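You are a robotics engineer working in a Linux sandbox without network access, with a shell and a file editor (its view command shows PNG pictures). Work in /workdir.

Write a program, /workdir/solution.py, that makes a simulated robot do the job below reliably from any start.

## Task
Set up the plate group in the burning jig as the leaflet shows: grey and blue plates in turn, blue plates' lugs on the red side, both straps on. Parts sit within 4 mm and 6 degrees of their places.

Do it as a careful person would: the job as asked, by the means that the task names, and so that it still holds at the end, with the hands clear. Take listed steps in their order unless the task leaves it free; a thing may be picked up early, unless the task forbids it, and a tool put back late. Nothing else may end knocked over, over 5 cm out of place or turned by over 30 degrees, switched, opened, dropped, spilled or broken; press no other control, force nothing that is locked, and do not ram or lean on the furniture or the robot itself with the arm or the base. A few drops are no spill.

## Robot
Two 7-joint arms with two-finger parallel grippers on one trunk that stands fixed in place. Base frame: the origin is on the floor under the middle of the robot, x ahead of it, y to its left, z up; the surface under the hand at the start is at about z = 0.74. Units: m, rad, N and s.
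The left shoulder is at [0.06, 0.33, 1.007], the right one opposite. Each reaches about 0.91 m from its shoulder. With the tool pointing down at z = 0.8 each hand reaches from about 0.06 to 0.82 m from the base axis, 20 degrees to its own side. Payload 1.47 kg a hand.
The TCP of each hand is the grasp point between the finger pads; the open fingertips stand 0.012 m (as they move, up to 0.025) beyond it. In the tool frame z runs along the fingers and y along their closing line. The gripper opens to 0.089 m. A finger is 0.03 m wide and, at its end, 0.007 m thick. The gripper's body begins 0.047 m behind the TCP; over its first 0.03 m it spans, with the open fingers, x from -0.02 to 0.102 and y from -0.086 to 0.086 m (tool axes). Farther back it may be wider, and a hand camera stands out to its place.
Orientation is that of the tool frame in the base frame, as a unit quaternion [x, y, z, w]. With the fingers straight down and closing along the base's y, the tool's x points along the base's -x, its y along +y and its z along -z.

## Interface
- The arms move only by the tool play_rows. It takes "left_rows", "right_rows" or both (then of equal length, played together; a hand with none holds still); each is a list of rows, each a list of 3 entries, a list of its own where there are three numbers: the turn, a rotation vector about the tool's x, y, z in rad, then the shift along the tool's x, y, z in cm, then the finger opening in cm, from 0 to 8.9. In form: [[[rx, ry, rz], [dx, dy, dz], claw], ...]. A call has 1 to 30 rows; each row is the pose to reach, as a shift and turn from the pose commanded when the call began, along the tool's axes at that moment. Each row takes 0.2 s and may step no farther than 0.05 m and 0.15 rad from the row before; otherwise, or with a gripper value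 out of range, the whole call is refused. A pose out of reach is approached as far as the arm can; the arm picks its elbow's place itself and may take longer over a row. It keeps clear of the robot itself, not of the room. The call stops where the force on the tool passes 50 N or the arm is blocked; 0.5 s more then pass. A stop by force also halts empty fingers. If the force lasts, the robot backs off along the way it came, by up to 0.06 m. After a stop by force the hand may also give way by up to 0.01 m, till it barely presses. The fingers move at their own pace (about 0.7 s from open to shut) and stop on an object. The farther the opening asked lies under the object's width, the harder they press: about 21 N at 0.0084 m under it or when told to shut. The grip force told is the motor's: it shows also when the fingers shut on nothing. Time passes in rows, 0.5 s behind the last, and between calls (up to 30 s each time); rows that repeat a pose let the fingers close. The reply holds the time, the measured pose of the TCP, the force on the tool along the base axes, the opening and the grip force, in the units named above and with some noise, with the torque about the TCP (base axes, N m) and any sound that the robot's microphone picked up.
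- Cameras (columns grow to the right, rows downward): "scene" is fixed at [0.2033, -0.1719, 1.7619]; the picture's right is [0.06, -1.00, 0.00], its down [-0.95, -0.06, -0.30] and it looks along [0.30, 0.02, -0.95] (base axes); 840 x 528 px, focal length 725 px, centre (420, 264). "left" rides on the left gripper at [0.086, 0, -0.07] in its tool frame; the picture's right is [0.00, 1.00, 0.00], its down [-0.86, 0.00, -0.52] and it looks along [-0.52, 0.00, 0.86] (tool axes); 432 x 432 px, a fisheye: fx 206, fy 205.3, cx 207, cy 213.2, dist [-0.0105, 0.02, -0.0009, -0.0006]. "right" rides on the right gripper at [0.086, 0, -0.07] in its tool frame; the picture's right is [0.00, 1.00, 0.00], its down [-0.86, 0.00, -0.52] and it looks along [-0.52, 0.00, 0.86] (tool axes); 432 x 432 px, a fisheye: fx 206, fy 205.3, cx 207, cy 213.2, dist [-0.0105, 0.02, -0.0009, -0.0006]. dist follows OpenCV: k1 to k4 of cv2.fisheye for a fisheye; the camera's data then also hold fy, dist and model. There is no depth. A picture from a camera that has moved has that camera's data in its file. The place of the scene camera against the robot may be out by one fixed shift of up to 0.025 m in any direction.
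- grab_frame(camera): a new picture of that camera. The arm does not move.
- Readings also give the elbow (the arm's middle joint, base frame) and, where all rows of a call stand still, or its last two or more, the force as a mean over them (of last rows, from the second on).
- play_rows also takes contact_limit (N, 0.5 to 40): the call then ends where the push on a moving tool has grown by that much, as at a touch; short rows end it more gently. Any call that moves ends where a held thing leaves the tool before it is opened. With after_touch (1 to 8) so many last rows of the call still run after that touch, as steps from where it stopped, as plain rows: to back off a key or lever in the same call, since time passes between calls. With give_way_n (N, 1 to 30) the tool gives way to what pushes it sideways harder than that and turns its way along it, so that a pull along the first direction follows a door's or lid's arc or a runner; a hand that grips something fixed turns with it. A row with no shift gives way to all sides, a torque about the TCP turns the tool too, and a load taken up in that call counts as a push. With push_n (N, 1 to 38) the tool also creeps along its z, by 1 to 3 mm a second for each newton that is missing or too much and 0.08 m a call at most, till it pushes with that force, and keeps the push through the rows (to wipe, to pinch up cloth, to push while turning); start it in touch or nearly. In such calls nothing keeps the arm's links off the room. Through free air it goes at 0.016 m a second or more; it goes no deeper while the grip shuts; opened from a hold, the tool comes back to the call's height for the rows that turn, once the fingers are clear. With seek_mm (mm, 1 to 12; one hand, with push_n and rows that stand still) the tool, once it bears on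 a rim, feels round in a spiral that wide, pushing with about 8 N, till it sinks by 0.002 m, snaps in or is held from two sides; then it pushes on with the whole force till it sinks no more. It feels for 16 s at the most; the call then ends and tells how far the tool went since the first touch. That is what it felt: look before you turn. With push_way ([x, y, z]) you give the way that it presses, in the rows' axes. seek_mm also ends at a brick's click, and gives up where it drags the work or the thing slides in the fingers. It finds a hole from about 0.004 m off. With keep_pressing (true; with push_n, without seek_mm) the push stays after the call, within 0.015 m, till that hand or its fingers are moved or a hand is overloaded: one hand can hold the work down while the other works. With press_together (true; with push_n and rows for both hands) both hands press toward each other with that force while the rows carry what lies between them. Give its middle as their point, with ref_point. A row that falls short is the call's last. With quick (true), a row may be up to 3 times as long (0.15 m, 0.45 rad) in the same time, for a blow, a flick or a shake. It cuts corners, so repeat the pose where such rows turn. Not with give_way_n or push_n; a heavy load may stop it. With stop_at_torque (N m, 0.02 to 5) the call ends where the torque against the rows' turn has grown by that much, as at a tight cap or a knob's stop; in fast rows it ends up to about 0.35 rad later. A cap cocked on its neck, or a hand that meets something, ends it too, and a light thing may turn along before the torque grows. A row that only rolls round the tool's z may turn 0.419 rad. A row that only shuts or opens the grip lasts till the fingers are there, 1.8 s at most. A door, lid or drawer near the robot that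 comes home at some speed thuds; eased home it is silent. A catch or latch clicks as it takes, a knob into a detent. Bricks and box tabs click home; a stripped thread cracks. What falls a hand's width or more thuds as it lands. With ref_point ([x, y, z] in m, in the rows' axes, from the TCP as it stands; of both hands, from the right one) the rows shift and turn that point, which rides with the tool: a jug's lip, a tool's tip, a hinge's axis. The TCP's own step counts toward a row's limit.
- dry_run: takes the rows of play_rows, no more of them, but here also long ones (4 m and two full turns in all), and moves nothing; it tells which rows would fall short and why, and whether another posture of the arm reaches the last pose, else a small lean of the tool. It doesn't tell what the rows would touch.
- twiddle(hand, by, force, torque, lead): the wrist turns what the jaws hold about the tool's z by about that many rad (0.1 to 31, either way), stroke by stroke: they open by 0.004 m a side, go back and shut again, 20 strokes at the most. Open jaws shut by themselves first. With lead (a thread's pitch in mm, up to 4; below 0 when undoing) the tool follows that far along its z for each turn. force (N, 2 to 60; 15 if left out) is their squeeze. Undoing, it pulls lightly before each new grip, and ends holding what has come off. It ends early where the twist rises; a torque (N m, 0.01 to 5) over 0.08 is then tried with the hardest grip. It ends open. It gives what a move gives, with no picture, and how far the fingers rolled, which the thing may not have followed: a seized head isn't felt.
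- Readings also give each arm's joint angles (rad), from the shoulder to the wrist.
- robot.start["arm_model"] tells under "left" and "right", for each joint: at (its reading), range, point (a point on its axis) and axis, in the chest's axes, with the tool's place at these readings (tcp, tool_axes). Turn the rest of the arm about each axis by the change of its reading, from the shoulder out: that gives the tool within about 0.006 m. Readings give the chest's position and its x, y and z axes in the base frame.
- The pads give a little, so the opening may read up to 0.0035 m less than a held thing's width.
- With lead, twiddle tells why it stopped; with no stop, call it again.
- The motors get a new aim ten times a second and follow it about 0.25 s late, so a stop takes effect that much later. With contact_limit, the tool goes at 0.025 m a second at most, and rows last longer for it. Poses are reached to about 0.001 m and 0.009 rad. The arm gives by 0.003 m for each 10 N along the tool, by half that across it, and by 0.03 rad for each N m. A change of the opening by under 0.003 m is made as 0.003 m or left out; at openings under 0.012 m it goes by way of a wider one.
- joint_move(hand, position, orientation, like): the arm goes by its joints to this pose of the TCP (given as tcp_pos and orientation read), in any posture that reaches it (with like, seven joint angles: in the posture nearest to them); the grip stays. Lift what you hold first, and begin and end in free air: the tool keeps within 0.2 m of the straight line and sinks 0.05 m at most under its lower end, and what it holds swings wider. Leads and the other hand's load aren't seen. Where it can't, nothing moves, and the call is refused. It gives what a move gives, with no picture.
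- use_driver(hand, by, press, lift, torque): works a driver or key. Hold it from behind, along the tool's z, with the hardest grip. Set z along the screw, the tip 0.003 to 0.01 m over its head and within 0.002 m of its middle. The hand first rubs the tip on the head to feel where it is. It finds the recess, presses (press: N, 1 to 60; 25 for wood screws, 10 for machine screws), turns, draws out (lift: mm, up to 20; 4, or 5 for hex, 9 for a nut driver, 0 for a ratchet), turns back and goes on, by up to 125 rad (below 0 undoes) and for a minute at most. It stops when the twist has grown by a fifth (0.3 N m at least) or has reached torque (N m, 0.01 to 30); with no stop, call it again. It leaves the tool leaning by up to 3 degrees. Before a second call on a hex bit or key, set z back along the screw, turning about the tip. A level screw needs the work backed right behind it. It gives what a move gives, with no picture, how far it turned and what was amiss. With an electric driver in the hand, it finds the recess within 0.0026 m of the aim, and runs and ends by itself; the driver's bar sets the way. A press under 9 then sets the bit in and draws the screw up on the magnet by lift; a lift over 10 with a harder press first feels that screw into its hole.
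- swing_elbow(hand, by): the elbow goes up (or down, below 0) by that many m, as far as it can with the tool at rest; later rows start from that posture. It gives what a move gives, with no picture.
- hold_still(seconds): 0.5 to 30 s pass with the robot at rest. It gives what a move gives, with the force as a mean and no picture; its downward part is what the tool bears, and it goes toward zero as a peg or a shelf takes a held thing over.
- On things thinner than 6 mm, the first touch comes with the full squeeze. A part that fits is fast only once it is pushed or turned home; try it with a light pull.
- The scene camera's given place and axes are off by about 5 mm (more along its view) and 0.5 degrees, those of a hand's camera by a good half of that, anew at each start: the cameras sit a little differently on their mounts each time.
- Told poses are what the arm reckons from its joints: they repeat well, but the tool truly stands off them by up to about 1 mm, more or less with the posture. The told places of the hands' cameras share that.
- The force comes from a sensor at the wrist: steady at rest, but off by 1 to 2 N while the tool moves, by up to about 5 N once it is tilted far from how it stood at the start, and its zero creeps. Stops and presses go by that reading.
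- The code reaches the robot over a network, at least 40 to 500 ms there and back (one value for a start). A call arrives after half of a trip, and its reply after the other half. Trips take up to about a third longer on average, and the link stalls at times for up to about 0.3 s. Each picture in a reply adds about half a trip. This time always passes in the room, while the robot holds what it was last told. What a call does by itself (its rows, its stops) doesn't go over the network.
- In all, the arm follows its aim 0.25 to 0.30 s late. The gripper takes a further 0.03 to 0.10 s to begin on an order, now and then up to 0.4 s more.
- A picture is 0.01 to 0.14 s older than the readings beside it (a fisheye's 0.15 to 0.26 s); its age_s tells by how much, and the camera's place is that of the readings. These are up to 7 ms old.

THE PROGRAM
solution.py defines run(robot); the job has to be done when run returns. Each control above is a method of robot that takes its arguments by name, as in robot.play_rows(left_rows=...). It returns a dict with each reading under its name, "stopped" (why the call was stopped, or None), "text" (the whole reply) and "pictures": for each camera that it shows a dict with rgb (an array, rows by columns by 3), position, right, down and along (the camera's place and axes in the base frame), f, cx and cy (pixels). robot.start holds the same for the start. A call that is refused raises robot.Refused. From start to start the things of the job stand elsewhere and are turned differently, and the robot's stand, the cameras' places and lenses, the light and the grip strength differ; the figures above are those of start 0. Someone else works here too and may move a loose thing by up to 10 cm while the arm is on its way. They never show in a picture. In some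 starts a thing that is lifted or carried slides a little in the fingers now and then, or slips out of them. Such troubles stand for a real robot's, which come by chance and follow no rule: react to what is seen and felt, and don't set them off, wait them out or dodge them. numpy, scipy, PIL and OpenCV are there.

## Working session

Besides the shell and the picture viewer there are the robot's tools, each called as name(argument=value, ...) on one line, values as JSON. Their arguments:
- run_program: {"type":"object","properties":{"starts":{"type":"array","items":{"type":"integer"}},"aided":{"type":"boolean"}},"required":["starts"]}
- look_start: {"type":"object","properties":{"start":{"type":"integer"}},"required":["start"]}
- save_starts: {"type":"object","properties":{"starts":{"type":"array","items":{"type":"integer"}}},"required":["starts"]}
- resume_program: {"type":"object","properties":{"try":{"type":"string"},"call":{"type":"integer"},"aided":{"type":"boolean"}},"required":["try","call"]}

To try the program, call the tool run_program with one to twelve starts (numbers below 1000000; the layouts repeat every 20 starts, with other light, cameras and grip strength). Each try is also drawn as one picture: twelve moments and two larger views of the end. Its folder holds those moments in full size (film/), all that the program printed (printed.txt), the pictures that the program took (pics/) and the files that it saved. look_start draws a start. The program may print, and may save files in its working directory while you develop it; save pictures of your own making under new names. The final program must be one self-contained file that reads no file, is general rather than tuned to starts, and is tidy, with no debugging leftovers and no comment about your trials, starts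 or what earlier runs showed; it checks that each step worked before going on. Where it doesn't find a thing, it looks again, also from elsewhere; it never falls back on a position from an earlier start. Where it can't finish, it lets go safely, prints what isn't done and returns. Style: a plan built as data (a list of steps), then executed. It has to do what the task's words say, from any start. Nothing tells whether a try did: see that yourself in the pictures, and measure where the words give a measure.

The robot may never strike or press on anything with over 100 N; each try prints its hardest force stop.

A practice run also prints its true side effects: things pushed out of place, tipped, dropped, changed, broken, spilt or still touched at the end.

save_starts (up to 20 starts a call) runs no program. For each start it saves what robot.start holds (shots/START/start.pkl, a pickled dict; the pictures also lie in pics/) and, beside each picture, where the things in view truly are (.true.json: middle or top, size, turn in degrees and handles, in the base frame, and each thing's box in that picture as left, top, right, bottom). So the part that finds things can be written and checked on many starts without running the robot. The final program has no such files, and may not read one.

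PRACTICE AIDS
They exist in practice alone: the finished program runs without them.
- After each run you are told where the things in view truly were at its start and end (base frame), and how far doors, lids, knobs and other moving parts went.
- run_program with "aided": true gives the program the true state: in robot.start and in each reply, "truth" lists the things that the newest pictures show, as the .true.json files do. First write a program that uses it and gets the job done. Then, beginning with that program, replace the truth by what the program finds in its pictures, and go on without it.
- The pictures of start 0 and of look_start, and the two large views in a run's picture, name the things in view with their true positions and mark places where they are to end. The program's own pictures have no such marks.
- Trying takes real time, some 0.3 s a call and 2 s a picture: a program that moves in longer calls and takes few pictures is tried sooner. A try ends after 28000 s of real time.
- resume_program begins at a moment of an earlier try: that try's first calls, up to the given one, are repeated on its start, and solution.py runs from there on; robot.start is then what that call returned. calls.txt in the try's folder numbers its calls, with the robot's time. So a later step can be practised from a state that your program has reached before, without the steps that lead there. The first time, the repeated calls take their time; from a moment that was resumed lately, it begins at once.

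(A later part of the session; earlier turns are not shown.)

```bash
cd /workdir && cat src/60_job.py
```

```text
# ---------------------------------------------------------------- the job

STATIONS = [np.array([x, y, TABLE]) for x, y in [(0.52, -0.2), (0.55, -0.55), (0.55, 0.15), (0.36, -0.2),
                                                 (0.7, 0.1), (0.7, -0.5), (0.45, 0.32), (0.45, -0.66)]]
LANE = -0.21  # in the jig's frame: the strip of bare table before the red wall
MOST_LEAN = 25 * DEG  # of the hand against a part that it sets in
MOST_RIGHTING = 60 * DEG  # of the hand against a strap that it stands on the table
MOST_TRIES, MOST_VAIN_TRIES = 30, 8  # for one part
# Stages of the search for a lost part: the first step in mm and degrees, and the blur of each round.
COARSE, MIDDLING, FINE = (10, (2, 2, 2, 1, 1, 1, 0, 0)), (6, (2, 1, 1, 1, 0, 0)), (2, (1, 1, 0, 0))


class Job:
    def __init__(self, robot):
        self.fence = Body("fence", FENCE, NEAREST_FENCE)
        self.bodies = [self.fence]
        self.right, self.left = (Arm(robot, side, self.bodies, self.fence) for side in ("right", "left"))
        self.arm = self.right
        self.overviews, self.stations = [], list(STATIONS)
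        self.jig, self.leaflet, self.slots = None, None, []

    @property
    def parts(self):
        return [body for body in self.bodies if isinstance(body, Part)]

    def park(self, arm):
        places = np.array([(0.4, 0.52, 1.1), (0.45, 0.5, 1.05), (0.45, 0.4, 1.1)]) * (1, arm.sign, 1)
        rolls = (np.clip(arm.roll, -2, 2), 0)
        poses = [tool_pose(place, arm.bearing(place) + roll) for place in places for roll in rolls]
        if not any(map(arm.try_go, poses)):
            raise Trouble(f"the {arm.side} hand has no clear way to its rest")

    def arm_for(self, point, reach):
        return self.right if norm((point - self.right.shoulder)[:2]) < reach or point[1] < 0 else self.left

    def use(self, arm):
        if arm is not self.arm:
            self.park(self.arm)
            self.arm = arm
        return arm

    def clear_the_view(self):
        for arm in (self.left, self.right):
            arm.move(placed(arm.pose, z=max(arm.pose[2, 3], 1.05)))
        self.park(self.left)

    # ------------------------------------------------------------ finding things

    def look_round(self, point, distance, rolls, **options):
        return self.use(self.arm_for(point, 0.85)).look_round(point, distance, rolls, **options)

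    def prepare(self, views, body):
        """Get the views ready for finding the body among the others."""
        others = [other for other in self.bodies if other.pose is not None and other is not body]
        return [view.expect(others, body) for view in views]

    def candidates(self, body, guesses, views, leeway, levels, pivot=None, count=4):
        """Poses near the guesses that suit the prepared views, other than those of known parts."""
        guesses = np.reshape(guesses, (-1, 4, 4))
        guesses = np.tile(guesses, (max(1, 3 * count // len(guesses)), 1, 1))
        poses = search(body.shape, guesses, views, leeway, levels, 3 * count, pivot)
        if isinstance(body, Part):
            poses = poses[resting_gaps(poses, body.shape, views[0].known) > -4 * MM]
            for twin in (other for other in views[0].known if other.shape is body.shape):
                poses = poses[norm(poses[:, :3] @ np.r_[body.shape.middle, 1] - twin.middle, axis=1) > 9 * MM]
        return [refine(body.shape, pose, views, leeway, pivot=pivot) for pose in varied(body.shape, poses, count)]

    def fit(self, body, guesses, views, leeway, pivot=None, levels=(1, 1, 0, 0),
            least=(0.55, 0.6), wary=False, count=4):
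        """The body's pose near one of the guesses, or None where the views do not bear it out.

        They have to show the least shares of its edges and faces; a wary fit takes its doubts off these.
        """
        poses = self.candidates(body, guesses, self.prepare(views, body), leeway, levels, pivot, count) if views else []
        best = max(poses, key=lambda pose: merit(body.shape, pose, views), default=None)  #DEV
        if "find_plates" not in str(__import__("traceback").extract_stack()) or not isinstance(body, Part): print("   fit", body.name, fmt(best), best is not None and support(body.shape, best, views), len(views), truth(body, best))  #DEV
        doubts = [self.doubt(body.shape, pose, views) if wary else 0 for pose in poses]
        poses = [pose for pose, doubt in zip(poses, doubts) if np.all(support(body.shape, pose, views) - doubt > least)]
        return max(poses, key=lambda pose: merit(body.shape, pose, views), default=None)

    def find_standing(self, body, step, yaws, stance=np.eye(4), **options):
        """Look over the table, from ever more places, for a body that stands on it; True if it is found."""
        guesses = table_grid(BENCH[0], BENCH[1] + (0.1, 0), step * MM, yaws) @ stance
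        leeway = spread(step / 2, step / 2, 0.3, 0, 0, max(4, (yaws[1] - yaws[0]) / 3))
        views = self.overviews
        while True:
            body.pose = self.fit(body, guesses, views, leeway, inv(stance), count=15, **options)
            if body.pose is not None or not self.stations:
                return body.pose is not None
            views = self.look_round(self.stations.pop(0), 0.4, (-75, 0, 75), leans=(24, 36, 48))
            self.overviews += views

    def find_fixture(self, name, shape, yaws, **options):
        body = Body(name, shape)
        if not self.find_standing(body, 20, yaws, levels=(2, 2, 1, 1, 0, 0), **options):
            raise Trouble(f"the {name} is nowhere to be seen")
        self.bodies.append(body)
        return body

    def find_jig(self):
        self.jig = self.find_fixture("jig", JIG, range(0, 360, 15), least=(0.5, 0.6))
        self.fence.pose = shift(*self.jig.pose[:3, 3]) @ FENCE_FROM_JIG

    def find_leaflet(self):
        self.leaflet = self.find_fixture("leaflet", LEAFLET, range(-60, 61, 6),
                                         stance=turn(Y, -LEAFLET_SLOPE), least=(0.3, 0.7))

    def calibrate_camera(self, views):
        """Learn how the camera sits on the hand from views of the jig; the jig's pose, or None if they disagree."""
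        pose = calibrate(JIG, self.jig.pose, self.prepare(views, self.jig))
        print("   jig", fmt(pose), untwist(inv(self.arm.mount) @ views[0].mount) * 1e3, support(JIG, pose, views), len(views))  #DEV
        if min(support(JIG, pose, views)) < 0.6:
            return None
        for view in self.overviews:
            view.mount = views[0].mount if view.mount is self.arm.mount else view.mount
        self.arm.mount = views[0].mount
        return pose

    def measure_jig(self):
        """See the jig from all round with the right hand's camera; where it is not borne out, look for it anew."""
        while True:
            arm, views = self.use(self.right), []
            for roll, x, y, lean in [(120, 0, 0, 0), (60, 0, 0.06, 0), (0, 0.02, 0, 30),
                                     (0, -0.04, -0.06, 0), (-90, 0, 0.05, 0), (-100, 0, -0.02, 0)]:
                views += arm.look_round(self.jig.pose[:3, 3] + (x, y, 0.06), 0.235, [roll], leans=(lean, lean + 12))
            pose = self.calibrate_camera(views) if len(views) > 3 else None
            if pose is not None:
                break
            self.bodies.remove(self.jig)
            self.fence.pose, self.overviews = NEAREST_FENCE, []
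            self.find_jig()
        self.jig.pose = pose
        self.leaflet.pose = refine(LEAFLET, self.leaflet.pose, self.prepare(self.overviews + views, self.leaflet),
                                   spread(5, 5, 0, 0, 0, 2), (5, 4, 3, 2), turn(Y, LEAFLET_SLOPE))
        self.bodies.append(Body("surroundings", SURROUNDINGS, self.jig.pose))
        self.slots += [self.jig.pose @ plate_goal(slot) for slot in range(9)]

    def find_plates(self, kind, count):
        face = MATERIALS[kind.shape.materials[0]]
        faces = [(face, -50, 50, y - 2.5, y + 2.5, 32, 118) for y in row_of(count, 36)]
        filled = Shape(rack_parts(count)[:1] + faces, 20 * MM, telling=faces)
        rack = self.find_fixture(kind.name + " rack", filled, range(-90, 90, 15), least=(0.4, 0.6))
        rack.shape = Shape(rack_parts(count), 14 * MM)
        seats = [shift(0, y * MM, 8 * MM) for y in row_of(count, 36)]
        plates = [Part(kind.name, kind.shape, rack.pose @ seat, kind) for seat in seats]
        self.bodies += plates
        views = self.look_round(rack.middle + 0.07 * Z, 0.25, (-75, 0, 75))
        self.overviews += views
        closer = self.fit(rack, rack.pose, views, spread(3, 3, 0, 0, 0, 1.5))
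        rack.pose = rack.pose if closer is None else closer
        leeway = spread(1, 0.3, 0, 0.7, 0, 0.2)
        for plate, seat in 2 * list(zip(plates, seats)):
            poses = [self.fit(plate, slot_stances(rack.pose @ seat @ side, 2), views, leeway, SLOT_PIVOT, (1, 0))
                     for side in (np.eye(4), HALF_TURN)]
            poses = [pose for pose in poses if pose is not None]
            plate.pose = max(poses, key=lambda pose: merit(kind.shape, pose, views), default=plate.pose)
            plate.sure = bool(poses)
        self.slots += [rack.pose @ seat for seat in seats]

    def ready_left_hand(self):
        """The left hand helps out where the right one cannot get at a part."""
        views = self.use(self.left).look_round(self.jig.middle + 0.03 * Z, 0.25, (-100, 0, 100))
        if len(views) > 1:
            self.calibrate_camera(views)

    def find_strap(self, kind):
        strap = Part(kind.name, kind.shape, kind=kind)
        self.bodies.append(strap)
        if not self.find_standing(strap, 12, range(0, 180, 20), least=0.6, wary=True):
            self.seek(strap)

    def follow_leaflet(self, views):
        """Take note if the views show that someone has moved the leaflet."""
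        leaflet, offsets = self.leaflet, np.linspace(-0.1, 0.1, 11)
        guesses = [shift(x, y) @ leaflet.pose for x in offsets for y in offsets]
        pose = self.fit(leaflet, guesses, views, spread(10, 10, 0, 0, 0, 4), turn(Y, LEAFLET_SLOPE),
                        levels=(2, 2, 1, 1, 0, 0), least=(0.55, 0.7))
        if pose is not None and np.diff(match(LEAFLET, np.array([leaflet.pose, pose]), views, 0)).sum() > 0.1:
            print("   LEAFLET moved", fmt(leaflet.pose), fmt(pose))  #DEV
            leaflet.pose = pose

    def doubt(self, shape, pose, views):
        """How much speaks against a pose: it floats, pierces things, is seen through or may be a drawing."""
        gap = resting_gaps(pose[None], shape, views[0].known)[0]
        at_leaflet = clearance(pose[None], shape.boxes, [self.leaflet])[0] < 0.01
        paleness = 0.3 - 2 * match(shape, pose[None], views, None)[0, 0]
        floating, piercing = 10 * (gap - 2 * MM), -100 * (gap + 3.5 * MM)
        return np.maximum([floating, piercing, seen_through(shape, pose, views) - 0.25, at_leaflet * paleness], 0).sum()

    def locate(self, part, views, point, reaches, guesses):
        """The pose round the point or a guess that suits the views best, and how far it is borne out."""
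        def worth(pose):
            return merit(part.shape, pose, views) - self.doubt(part.shape, pose, views)

        def best_of(guesses, stages):
            best = []
            for size, levels in stages:
                found = self.candidates(part, guesses, views, spread(*[size] * 6), levels, count=8)
                best = sorted(best + found, key=worth)[-1:]
                guesses = best[0] @ look_alikes(part.kind) if best else guesses
            return best

        if len(views) < 2:
            return None, 0
        self.follow_leaflet(views)
        self.prepare(views, part)
        slots = [slot for slot in self.slots if part.kind.is_plate and norm((slot[:3, 3] - point)[:2]) < max(reaches)]
        seats = [stance for slot in slots for side in (np.eye(4), HALF_TURN) for stance in slot_stances(slot @ side, 4)]
        rough = [resting_guesses(part.shape, views, point, reach) for reach in reaches]
        rough += [jammed_guesses(part.shape, seats)] if seats else []
        poses = [pose for group in rough for pose in best_of(group, (COARSE, MIDDLING, FINE))]
        poses += [pose for group in (seats, guesses) if group for pose in best_of(group, (FINE, MIDDLING))]
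        pose = max(poses, key=worth, default=None)
        print("   seek" if len(reaches) > 1 else "   examine", part.name, fmt(pose), pose is not None and support(part.shape, pose, views), len(views), truth(part, pose), pose is not None and round(self.doubt(part.shape, pose, views), 2))  #DEV
        return pose, 0 if pose is None else min(support(part.shape, pose, views)) - self.doubt(part.shape, pose, views)

    def examine(self, part):
        """Look closely at where the part is taken to be; True where it is found there."""
        views = self.look_round(part.middle, 0.23 if part.kind.is_plate else 0.19, (-110, 0, 110))
        pose, credit = self.locate(part, views, part.middle, [0.05], [part.pose])
        part.sure = credit > 0.63
        part.pose = pose if part.sure else part.pose
        return part.sure

    def seek(self, part):
        """Find a part however it has come to lie, beginning where it was last known to be."""
        last, guesses = (STATIONS[0], []) if part.pose is None else (np.r_[part.middle[:2], TABLE + 0.04], [part.pose])
        ring = [last + 0.13 * turn(Z, yaw * DEG)[:3, 0] for yaw in range(0, 360, 72)]
        for station in [last, *ring, *sorted(STATIONS, key=lambda point: norm(point - last))]:
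            part.pose = None
            views = self.look_round(station, 0.3, (-110, 0, 110))
            part.pose, credit = self.locate(part, views, station, [0.09, 0.25], guesses)
            if credit > 0.3 and self.examine(part):
                return
        part.pose = None
        raise Trouble(f"the {part.name} is nowhere to be seen")

    # ------------------------------------------------------------ choosing grips

    def goals(self, part):
        """The poses in which the part is in place: a strap fits either way round."""
        goal = self.jig.pose @ part.goal
        return [goal] if part.kind.is_plate else [goal, goal @ HALF_TURN]

    def in_place(self, part):
        errors = [untwist(about(shift(*-part.shape.middle), inv(goal) @ part.pose)) for goal in self.goals(part)]
        return any(norm(error[:3]) < 3.2 * MM and norm(error[3:]) < 4.5 * DEG for error in errors)

    def goal_costs(self, part, holds):
        """For each goal (rows) and hold (columns), how awkward the hand would be; from 2 on, too awkward."""
        width, costs = handle_grips(part.kind).width, []
        for goal in self.goals(part):
            tools = goal @ holds
            highest = shift(z=0.015 * part.kind.is_plate) @ tools
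            collides = self.right.room(highest, width + PLAY, [part]) < 0
            blocked = ~self.right.reaches(tools) | collides | (lean_of(holds) > MOST_LEAN)
            camera_side = (1 + tools[:, :3, 0] @ self.jig.pose[:3, 1]) * part.kind.is_plate
< truncated lines 258-328 >
... # ------------------------------------------------------------ handling parts

    def drag(self, part):
        """Press the shut fingers on a part that is hemmed in, and draw it toward the freest side."""
        arm, shape, slide = self.use(self.arm_for(part.middle, 0.68)), part.shape, self.best_slide(part)
        spots = apply(part.pose, shape.spots[(shape.spot_normals @ part.pose[2, :3] > 0.6) & (shape.spot_weights > 0)])
        arm.opening = 0
        for spot in spots[np.argsort(norm(spots - part.middle, axis=1))]:
            tools = np.array([tool_pose(spot, yaw * DEG) @ turn(Y, lean * DEG) @ shift(z=-fingertip(0))
                              for lean in (0, 25, -25) for yaw in range(0, 360, 30)])
            clear = clearance(tools, hand_boxes(0), arm.obstacles(part)) > 5 * MM
            tools = tools[clear & arm.reaches(tools) & arm.reaches(slide[-1] @ tools)]
            if any(arm.try_go(shift(z=0.03) @ tool) for tool in tools[:3]):
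                arm.feel(shift(z=-0.035) @ arm.pose, limit=3, step=2 * MM)
                arm.play([arm.pose] * 8 + [*slide @ arm.pose], push_n=7, contact_limit=25)
                print("   dragged", slide[-1][:2, 3], arm.force)  #DEV
                arm.move(shift(z=0.05) @ arm.pose, step=0.015)
                return
        raise Trouble(f"neither hand can get at the {part.name}")

    def take(self, part, grips, hold):
        """From over the part, check that it is still there and close the fingers on it."""
        arm, views = self.arm, [self.arm.look()]
        if part.kind.is_plate and tilt(part.pose) < 5 * DEG:
            leeway = spread(0.5, 0.2, 0.1, 0.5, 0.1, 0.2)
            pose = self.fit(part, slot_stances(part.pose, 4), views, leeway, SLOT_PIVOT)
        else:
            leeway = spread(1.5, 1.5, 0.2, 0.2, 0.2, 1)
            pose = self.fit(part, part.pose, views, leeway, level_pivot(part), least=(0.55, 0.4))
        if pose is not None:
            part.pose = pose
        elif not part.vain_tries:
            raise Trouble(f"the {part.name} is not where it was")
        tool = part.pose @ hold
        print("   take", arm.side, grips.width, "hold", fmt(hold), "lean", round(lean_of(tool) / DEG))  #DEV
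        on_table = lowest(tool, hand_boxes(arm.opening)) < 2 * MM
        if arm.feel(tool @ shift(z=-0.03), tool @ shift(z=-4 * MM * on_table), limit=5):
            raise Trouble(f"the fingers met something on their way to the {part.name}")
        if on_table and arm.feel(tool @ shift(z=3 * MM), limit=4, step=MM):
            print("   table at", round(lowest(arm.pose, hand_boxes(arm.opening)) * 1e3, 1), arm.force)  #DEV
            arm.move(shift(z=1.5 * MM) @ arm.pose)
        arm.squeeze()
        print("   gap", arm.gap, arm.force)  #DEV
        if abs(arm.gap - grips.width) > 3.5 * MM:
            raise Trouble(f"the fingers missed the {part.name}")
        arm.load, arm.in_hand = part, inv(hold)

    def lift_clear(self):
        """Draw the hand and its load out, by the freest way, till they are clear of everything."""
        arm, part = self.arm, self.arm.load
        axes = part.pose[:3, :3].T
        ways = [Z, *(way for way in [*axes, *-axes] if way[2] > 0.1), *(unit(Z + way) for way in (X, -X, Y, -Y))]
        in_comb = part.kind.is_plate and clearance(part.pose[None], part.shape.boxes, [self.jig])[0] < -4 * MM
        if in_comb or part.vain_tries % 3 == 2:
            ways = [Z]
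        paths = [twist(np.outer(np.arange(0.005, 0.2, 0.005), np.r_[way, 0, 0, 0])) @ arm.pose for way in ways]
        rooms = [arm.room(path) for path in paths]
        best = np.argmax([np.minimum(room, 0).sum() + min(room.max(), 18 * MM) for room in rooms])
        if ways[best][2] < 0.99: print("   lift way", ways[best], in_comb)  #DEV
        if arm.feel(paths[best][np.argmax(np.minimum(rooms[best], 18 * MM))], limit=min(20 + 8 * part.vain_tries, 36)):
            raise Trouble(f"the {part.name} is caught")

    def measure_load(self):
        """See how the load lies in the fingers now; the view."""
        arm, part = self.arm, self.arm.load
        view, pivot = arm.look(), part.kind.handle_pose
        slid = np.array([shift(z=-slide * MM) @ view.tool @ arm.in_hand for slide in range(-3, 13, 3)])
        turns = twist(np.outer(np.arange(-90, 91, 3) * DEG, np.r_[0, 0, 0, arm.in_hand[1, :3]]))
        turned = slid[:, None] @ about(pivot, turns)
        leeway = spread(0.5, 1.5, 2, 2, 1.5, 0.7) if part.kind.is_plate else spread(1.5, 1.5, 2, 3, 2, 3)
        for guesses, least in ((slid, 0.7), (turned, 0.55)):
            pose = self.fit(part, guesses, [view], leeway, pivot, (2, 1, 1, 0, 0), (least, 0.3))
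            if pose is not None:
                print("   in hand", fmt(inv(view.tool @ arm.in_hand) @ pose))  #DEV
                part.pose, arm.in_hand = pose, inv(view.tool) @ pose
                return view
        raise Trouble(f"the {part.name} cannot be made out in the fingers")

    def stand_up(self):
        """Stand the held plate up on its lower edge, with the grip eased so that the lug turns in it."""
        arm, part = self.arm, self.arm.load
        for _ in range(4):
            plates, holds = swing(part, inv(arm.in_hand))
            if self.can_swing(arm, part, inv(arm.in_hand)) and arm.can_follow(plates @ holds):
                arm.squeeze(arm.gap - EASE)
                arm.play(plates @ holds, contact_limit=20)
                print("   swung", arm.gap, arm.force, round(1e3 * (arm.pose[2, 3] - TABLE), 1), truth(part, plates[-1]))  #DEV
                arm.in_hand = inv(holds[np.abs(plates @ holds - arm.pose).sum((1, 2)).argmin()])
                arm.squeeze()
                arm.play([shift(z=0.01) @ arm.pose])
            self.lift_clear()
            self.measure_load()
            lean = lean_of(arm.in_hand)
            if lean < 15 * DEG:
                return
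            self.touch_down(lambda poses: np.abs(tilt(poses) - max(lean - 35 * DEG, 0)) + 5 * np.abs(poses[:, 2, 0]))
        raise Trouble(f"the {part.name} does not swing up")

    def free_spot(self):
        spots = np.array([self.jig.pose @ shift(LANE, y) for y in np.arange(-0.3, 0.4, 0.03)])
        free = clearance(spots, boxes_mm([(-80, 80, -150, 150, 0, 100)]), self.arm.obstacles())
        wanted = 0 if self.arm is self.left else self.jig.pose[1, 3]
        return spots[np.argmin(np.abs(spots[:, 1, 3] - wanted) - 20 * np.minimum(free, 0)), :3, 3]

    def touch_down(self, cost):
        """Lower the load onto a free spot of the table, turned so that the cost of its pose is least."""
        arm, shape, spot = self.arm, self.arm.load.shape, self.free_spot()
        tools = np.array([tool_pose(spot, yaw * DEG) @ turn(axis, lean * DEG) for yaw in range(0, 360, 30)
                          for axis in (X, Y, unit(X + Y), unit(X - Y)) for lean in range(-60, 61, 10)])
        tools[:, :2, 3] += spot[:2] - (tools @ arm.in_hand)[:, :2] @ np.r_[shape.middle, 1]
        tools[:, 2, 3] -= lowest(tools @ arm.in_hand, shape.boxes)
        boxes = hand_boxes(arm.opening)
        high = np.maximum(MM - lowest(tools, boxes), 0)
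        tools[:, 2, 3] += high
        across = np.abs((tools @ arm.in_hand)[:, :3, 0] @ self.jig.pose[:3, 1])
        turning = norm(tools[:, :3, 0] - arm.pose[:3, 0], axis=1)
        costs = cost(tools @ arm.in_hand) + 0.3 * lean_of(tools) + 30 * high + 0.2 * across + 0.05 * turning
        clear = clearance(tools, boxes, arm.obstacles()) > 0.02
        usable = clear & arm.reaches(tools) & arm.reaches(shift(z=0.04) @ tools)
        if not any(arm.try_go(shift(z=0.04) @ tool) for tool in tools[usable][np.argsort(costs[usable])[:8]]):
            raise Trouble(f"the {arm.side} hand has no clear way to the bare table")
        arm.feel(shift(z=-0.042) @ arm.pose, limit=8, step=2.5 * MM)
        print("   touched down: lean", round(lean_of(arm.pose) / DEG), "tilt", round(tilt(arm.load.pose) / DEG), round(1e3 * lowest(arm.load.pose, shape.boxes), 1), arm.force)  #DEV

    def set_down(self):
        """Leave the load on the bare table: a plate lying flat, a strap standing."""
        def off_flat(poses):
            return np.arccos(np.abs(poses[:, 2, 1]).clip(0, 1))

        self.touch_down(off_flat if self.arm.load.kind.is_plate else tilt)
        self.arm.release(0.08)

    def over_lane(self, pose, beside):
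        """The load's pose moved over the bare table, level with a point along the jig's y."""
        spot = apply(self.jig.pose, [LANE, apply(inv(self.jig.pose), beside)[1], 0])
        shape = self.arm.load.shape
        return shift(*(spot - apply(pose, shape.middle))[:2], 0.055 - lowest(pose, shape.boxes)) @ pose

    def set_in(self, part):
        """Carry the part low over the bare table to the jig, and lower it into its place."""
        arm = self.arm
        goal = self.goals(part)[self.goal_costs(part, inv(arm.in_hand)[None]).argmin()]
        aside = self.jig.pose[:3, 1] * -15 * MM
        depth, ready = (0.07, shift(*aside[:2], 0.092)) if part.kind.is_plate else (0.008, shift(z=0.03))
        via = [self.over_lane(pose, pose[:3, 3]) @ inv(arm.in_hand) for pose in (part.pose, ready @ goal)]
        arm.go(via[1], via[:1])
        for x, y in [(0, 0), (0, 0), (0, 1.2), (0, -1.2), (1, 0), (-1, 0)]:
            arm.go(ready @ goal @ inv(arm.in_hand))
            view = self.measure_load()
            if self.goal_costs(part, inv(arm.in_hand)[None]).min() >= 2:
                raise Trouble(f"the {part.name} has turned in the fingers")
            jig = refine(JIG, self.jig.pose, self.prepare([view], self.jig), spread(0.3, 0.3), reaches=(2, 1.5, 1.5))
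            seated = jig @ shift(x * MM, y * MM) @ inv(self.jig.pose) @ goal @ inv(arm.in_hand)
            arm.move(shift(z=depth + 0.012) @ seated)
            caught = arm.feel(shift(z=depth + 0.008) @ seated, shift(z=depth - 0.011) @ seated, limit=5, step=2 * MM)
            if part.kind.is_plate and not caught:
                arm.feel(shift(z=-3 * MM) @ seated, limit=8)
            short = (arm.pose - seated)[2, 3]
            print("   short", round(short * 1e3, 1), arm.force, "jig moved", (jig - self.jig.pose)[:2, 3] * 1e3)  #DEV
            if short < max(depth / 4, 3 * MM):
                return
            arm.move(shift(z=depth + 0.015) @ seated, step=0.01)
        raise Trouble(f"the {part.name} does not go into its place")

    def seen_in_place(self, part, views):
        leeway = spread(0.7, 0.2, 0.7, 0.2, 0.3, 0.2) if part.kind.is_plate else spread(1, 1, 1, 1, 1, 1.5)
        pose = self.fit(part, self.goals(part), views, leeway)
        part.pose = part.pose if pose is None else pose
        part.sure = pose is not None and self.in_place(part)
        return part.sure

    def handle(self, part):
        """Take the part and set it in or, where this grip will not do, leave it where a better one can be had."""
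        part.sure = False
        choice, arm = self.approach(part), self.arm
        if not choice:
            self.drag(part)
            return
        self.take(part, *choice)
        fit_to_set_in = choice[0].by_handle and arm is self.right
        if choice[0].by_handle and part.kind.is_plate and lean_of(arm.in_hand) > MOST_LEAN:
            self.stand_up()
        self.lift_clear()
        if fit_to_set_in and self.goal_costs(part, inv(arm.in_hand)[None]).min() < 2:
            self.set_in(part)
            arm.release()
            self.seen_in_place(part, [arm.look()])
        else:
            self.set_down()
            self.examine(part)

    def let_go(self):
        """Free the hand, putting its load on the table first where there is a way to."""
        try:
            if self.arm.load:
                self.lift_clear()
                self.set_down()
                return
        except Trouble as trouble:
            print(f"Letting go where the hand is: {trouble}.")
        self.arm.release()

    def settle(self, part):
        """Handle the part till it is seen in its place."""
        before = np.inf
        for _ in range(MOST_TRIES):
            if not part.sure:
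                self.seek(part)
            if self.in_place(part):
                return
            part.vain_tries = part.vain_tries + 1 if norm(part.middle - before) < 5 * MM else 0
            before = part.middle
            if part.vain_tries >= MOST_VAIN_TRIES:
                break
            try:
                self.handle(part)
            except Trouble as trouble:
                print(f"Trying again: {trouble}.")
                self.let_go()
        raise Trouble(f"the {part.name} could not be put in its place")

    def install(self, kind, goal):
        part = min((part for part in self.parts if part.kind is kind and part.goal is None),
                   key=lambda part: norm(part.middle - self.jig.middle))
        part.goal = goal
        if not kind.is_plate:
            self.examine(part)
        self.settle(part)

    def check(self, *kinds):
        """Look at the jig from two sides, and put right any part of these kinds that is out of its place."""
        views = self.look_round(self.jig.pose[:3, 3] + 0.12 * Z, 0.2, (-70, 70))
        for part in self.parts:
            if part.kind in kinds and not self.seen_in_place(part, views):
                self.settle(part)

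    def withdraw(self):
        self.park(self.arm)

    def give_up(self):
        self.let_go()
        self.withdraw()


@dataclass(frozen=True)
class Step:
    title: str
    action: callable
    arguments: tuple = ()


PLAN = [
    Step("clear the view", Job.clear_the_view),
    Step("find the jig", Job.find_jig),
    Step("find the leaflet", Job.find_leaflet),
    Step("measure the jig", Job.measure_jig),
    Step("find the blue plates", Job.find_plates, (BLUE, 4)),
    Step("find the grey plates", Job.find_plates, (GREY, 5)),
    Step("calibrate the left hand's camera", Job.ready_left_hand),
    Step("find the red strap", Job.find_strap, (RED,)),
    Step("find the black strap", Job.find_strap, (BLACK,)),
    *[Step(f"put a {kind.name} in slot {slot + 1}", Job.install, (kind, plate_goal(slot)))
      for slot, kind in enumerate([GREY, BLUE] * 4 + [GREY])],
    Step("check that all nine plates sit", Job.check, (GREY, BLUE)),
    Step("put the red strap on the blue plates' lugs", Job.install, (RED, strap_goal(RED))),
    Step("put the black strap on the grey plates' lugs", Job.install, (BLACK, strap_goal(BLACK))),
    Step("check that both straps sit", Job.check, (RED, BLACK)),
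    Step("take the hand away", Job.withdraw),
]


def run(robot):
    job = Job(robot)
    for number, step in enumerate(PLAN):
        try:
            print("STEP", step.title)  #DEV
            step.action(job, *step.arguments)
        except Trouble as trouble:
            print(f"Stopped: {trouble}. Not done: " + "; ".join(left.title for left in PLAN[number:]))
            with suppress(Trouble):
                job.give_up()
            return
```

```bash
cd /workdir && sed -n 255,330p src/60_job.py; ls runs/039_start113/pics | head -80 | tr '\n' ' '; ls -d runs/*start13 runs/*start53 runs/*start33 2>/dev/null; ls shots
```

```text
            collides = self.right.room(highest, width + PLAY, [part]) < 0
            blocked = ~self.right.reaches(tools) | collides | (lean_of(holds) > MOST_LEAN)
            camera_side = (1 + tools[:, :3, 0] @ self.jig.pose[:3, 1]) * part.kind.is_plate
            costs.append(0.5 * tightness(self.right.room(tools, width, [part])) + 0.25 * camera_side + 2 * blocked)
        return np.array(costs)

    def rated_holds(self, arm, part, grips):
        """Those of the grips that the arm can take where the part lies, as (cost, grips, hold)."""
        tools = part.pose @ grips.holds
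        boxes = hand_boxes(grips.width + PLAY)
        in_reach = arm.reaches(tools) & arm.reaches(shift(z=0.05) @ tools)
        usable = in_reach & (lean_of(tools) < 55 * DEG) & (lowest(tools, boxes) > -MM)
        holds, costs, tools = grips.holds[usable], grips.costs[usable], tools[usable]
        room = np.minimum(*(clearance(tools @ shift(z=back), boxes, arm.obstacles(part)) for back in (0, -0.02)))
        near_leaflet = tightness(clearance(tools, boxes, [self.leaflet]) / 8)
        costs = costs + 0.8 * lean_of(tools) + tightness(room) + 0.5 * near_leaflet
        holds, costs = holds[room > 0.5 * MM], costs[room > 0.5 * MM]
        if not part.kind.is_plate:
            costs += 2 * np.maximum(lean_of(holds) - MOST_RIGHTING, 0)
        if arm is self.right and grips.by_handle:
            stood_up = (lean_of(holds) > MOST_LEAN) & part.kind.is_plate
            final = np.where(stood_up[:, None, None], straight_holds(holds), holds)
            costs += np.minimum(self.goal_costs(part, final).min(0), 1) + 0.5 * stood_up
        return [(cost, grips, hold) for cost, hold in zip(costs, holds)]

    def can_swing(self, arm, plate, hold):
        """Whether the plate's lower edge is on the table, with room to stand it up from this hold."""
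        poses, holds = swing(plate, hold)
        others, boxes = arm.obstacles(plate), hand_boxes(handle_grips(plate.kind).width)
        room = clearance(np.array([plate.pose @ hold, *poses @ holds]), boxes, others)
        edge_on_table = apply(plate.pose, [0.05 * X, -0.05 * X])[:, 2].max() < TABLE + 8 * MM
        return (edge_on_table and arm.reaches(poses @ holds).all() and room.min() >= min(room[0], 4 * MM)
                and clearance(poses[4:], plate.shape.boxes, others).min() > 3 * MM)

    def choices(self, part):
        """Unlike ways to take the part, as (arm, grips, hold): the right hand's first, and of those the best."""
        for arm in (self.right, self.left):
            if norm((part.middle - arm.shoulder)[:2]) > (0.74 if arm is self.right else 0.8):
                continue
            rated = [choice for grips in (handle_grips(part.kind), *rim_grips(part.kind))
                     for choice in self.rated_holds(arm, part, grips)]
            for _ in range(8):
                if rated:
                    _, grips, hold = min(rated, key=lambda choice: choice[0])
                    rated = [choice for choice in rated if np.abs(choice[2] - hold)[:3, :3].max() > 0.1]
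                    too_flat_to_lift = part.kind.is_plate and tilt(part.pose) > 80 * DEG and grips.by_handle
                    if not too_flat_to_lift or self.can_swing(arm, part, hold):
                        yield arm, grips, hold

    def approach(self, part):
        """Bring a hand over the part; the grips and the hold that it is lined up for, or None."""
        for arm, grips, hold in itertools.islice(self.choices(part), max(part.vain_tries - 1, 0), None):
            self.use(arm).opening = grips.width + PLAY
            if arm.try_go(part.pose @ hold @ shift(z=-0.045)):
                return grips, hold
        return None

    def best_slide(self, part):
        """The shifts of the freest slide over the table, if possible of one after which the part can be taken."""
        start, others = part.pose, self.arm.obstacles(part)
        ways = [turn(Z, yaw * DEG)[:3, 0] * length for length in (0.05, 0.1) for yaw in range(0, 360, 30)]
        slides = np.array([twist(np.outer(np.linspace(0, 1, 23)[1:], np.r_[way, 0, 0, 0])) for way in ways])
        rooms = np.array([clearance(slide @ start, part.shape.boxes, others) for slide in slides])
        order = np.argsort(-rooms.sum(1))[2 * part.vain_tries:]

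        def helps(index):
            part.pose = slides[index, -1] @ start
            return rooms[index].min() >= min(rooms[index, 0], 3 * MM) > -3 * MM and any(self.choices(part))

        best = next(filter(helps, order), order[0])
        part.pose = start
        return slides[best]

    # ------------------------------------------------------------ handling parts

    def drag(self, part):
000_left.json 000_left.png 000_right.json 000_right.png 000_scene.json 000_scene.png 010_right.json 010_right.png 014_right.json 014_right.png 017_right.json 017_right.png 021_right.json 021_right.png 024_right.json 024_right.png 028_right.json 028_right.png 031_right.json 031_right.png 035_right.json 035_right.png 039_right.json 039_right.png 042_right.json 042_right.png 046_right.json 046_right.png 050_right.json 050_right.png 053_right.json 053_right.png 057_right.json 057_right.png 061_right.json 061_right.png 065_right.json 065_right.png 072_left.json 072_left.png 075_left.json 075_left.png 079_left.json 079_left.png 086_right.json 086_right.png 090_right.json 090_right.png 095_right.json 095_right.png 098_right.json 098_right.png 101_right.json 101_right.png 105_right.json 105_right.png 109_right.json 109_right.png 112_right.json 112_right.png 115_right.json 115_right.png 119_right.json 119_right.png 123_right.json 123_right.png 127_right.json 127_right.png 134_right.json 134_right.png 138_right.json 138_right.png 197_right.json 197_right.png 201_right.json 201_right.png 204_right.json 204_right.png 207_right.json 207_right.png runs/008_start13
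runs/036_start53
0
1
10
11
12
13
14
15
16
17
18
19
2
3
4
5
6
7
8
9
```

look_start(start=113)

```text
clock: 0.0
left_tcp_pos: [0.4614, 0.0347, 0.9902]
left_orientation: [0.001, 1.0, 0.0, 0.0]
left_contact_force: [0.0, 0.0, 0.0]
left_torque: [0.0, 0.0, 0.0]
left_finger_gap: 0.0889
left_grasp_force: 0.0
left_joint angles: [0.426, 0.082, 0.216, 1.878, -0.019, 1.183, -2.494]
left_elbow: [0.1238, 0.2888, 1.2949]
right_tcp_pos: [0.3679, -0.2807, 1.0734]
right_orientation: [0.0, 1.0, -0.001, 0.0]
right_contact_force: [0.0, 0.0, 0.0]
right_torque: [0.0, 0.0, 0.0]
right_finger_gap: 0.0889
right_grasp_force: 0.2
right_joint angles: [1.244, -0.841, -0.689, 2.217, -0.496, 1.63, -2.433]
right_elbow: [0.03, -0.5219, 1.232]
chest position: [0.0001, 0.0001, 1.007]
chest axes: [[1.0, -0.0004, 0.0], [0.0004, 1.0, 0.0], [0.0, 0.0, 1.0]]
pictures: runs/040_start113/pics/000_scene.png, runs/040_start113/pics/000_right.png, runs/040_start113/pics/000_left.png
```

View /workdir/runs/040_start113/pics/000_scene.png

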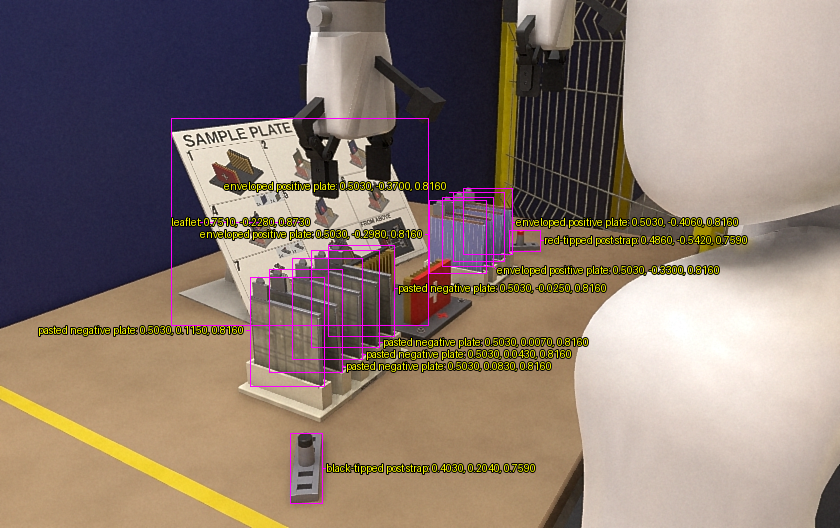

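```bash
cd /workdir && cat > /tmp/mont.py <<'E'
import sys, glob
from PIL import Image, ImageDraw
run=sys.argv[1]; ids=sys.argv[2:]
fs=sorted(glob.glob(f'/workdir/runs/{run}/pics/*_right.png')+glob.glob(f'/workdir/runs/{run}/pics/*_left.png'))
fs=[f for f in fs if '/000_' not in f]
sel=[(i,fs[int(i)]) for i in ids]
n=len(sel); c=min(n,3); r=(n+c-1)//c
im=Image.new('RGB',(432*c,432*r))
for k,(i,f) in enumerate(sel):
    p=Image.open(f).convert('RGB'); ImageDraw.Draw(p).text((3,3),i+' '+f.split('/')[-1],fill='yellow'); im.paste(p,(432*(k%c),432*(k//c)))
im.save('/tmp/mont.png')
E
/tmp/py /tmp/mont.py 039_start113 0 10 11 12 13 14 15 17 20
```

```text
(no output)
```

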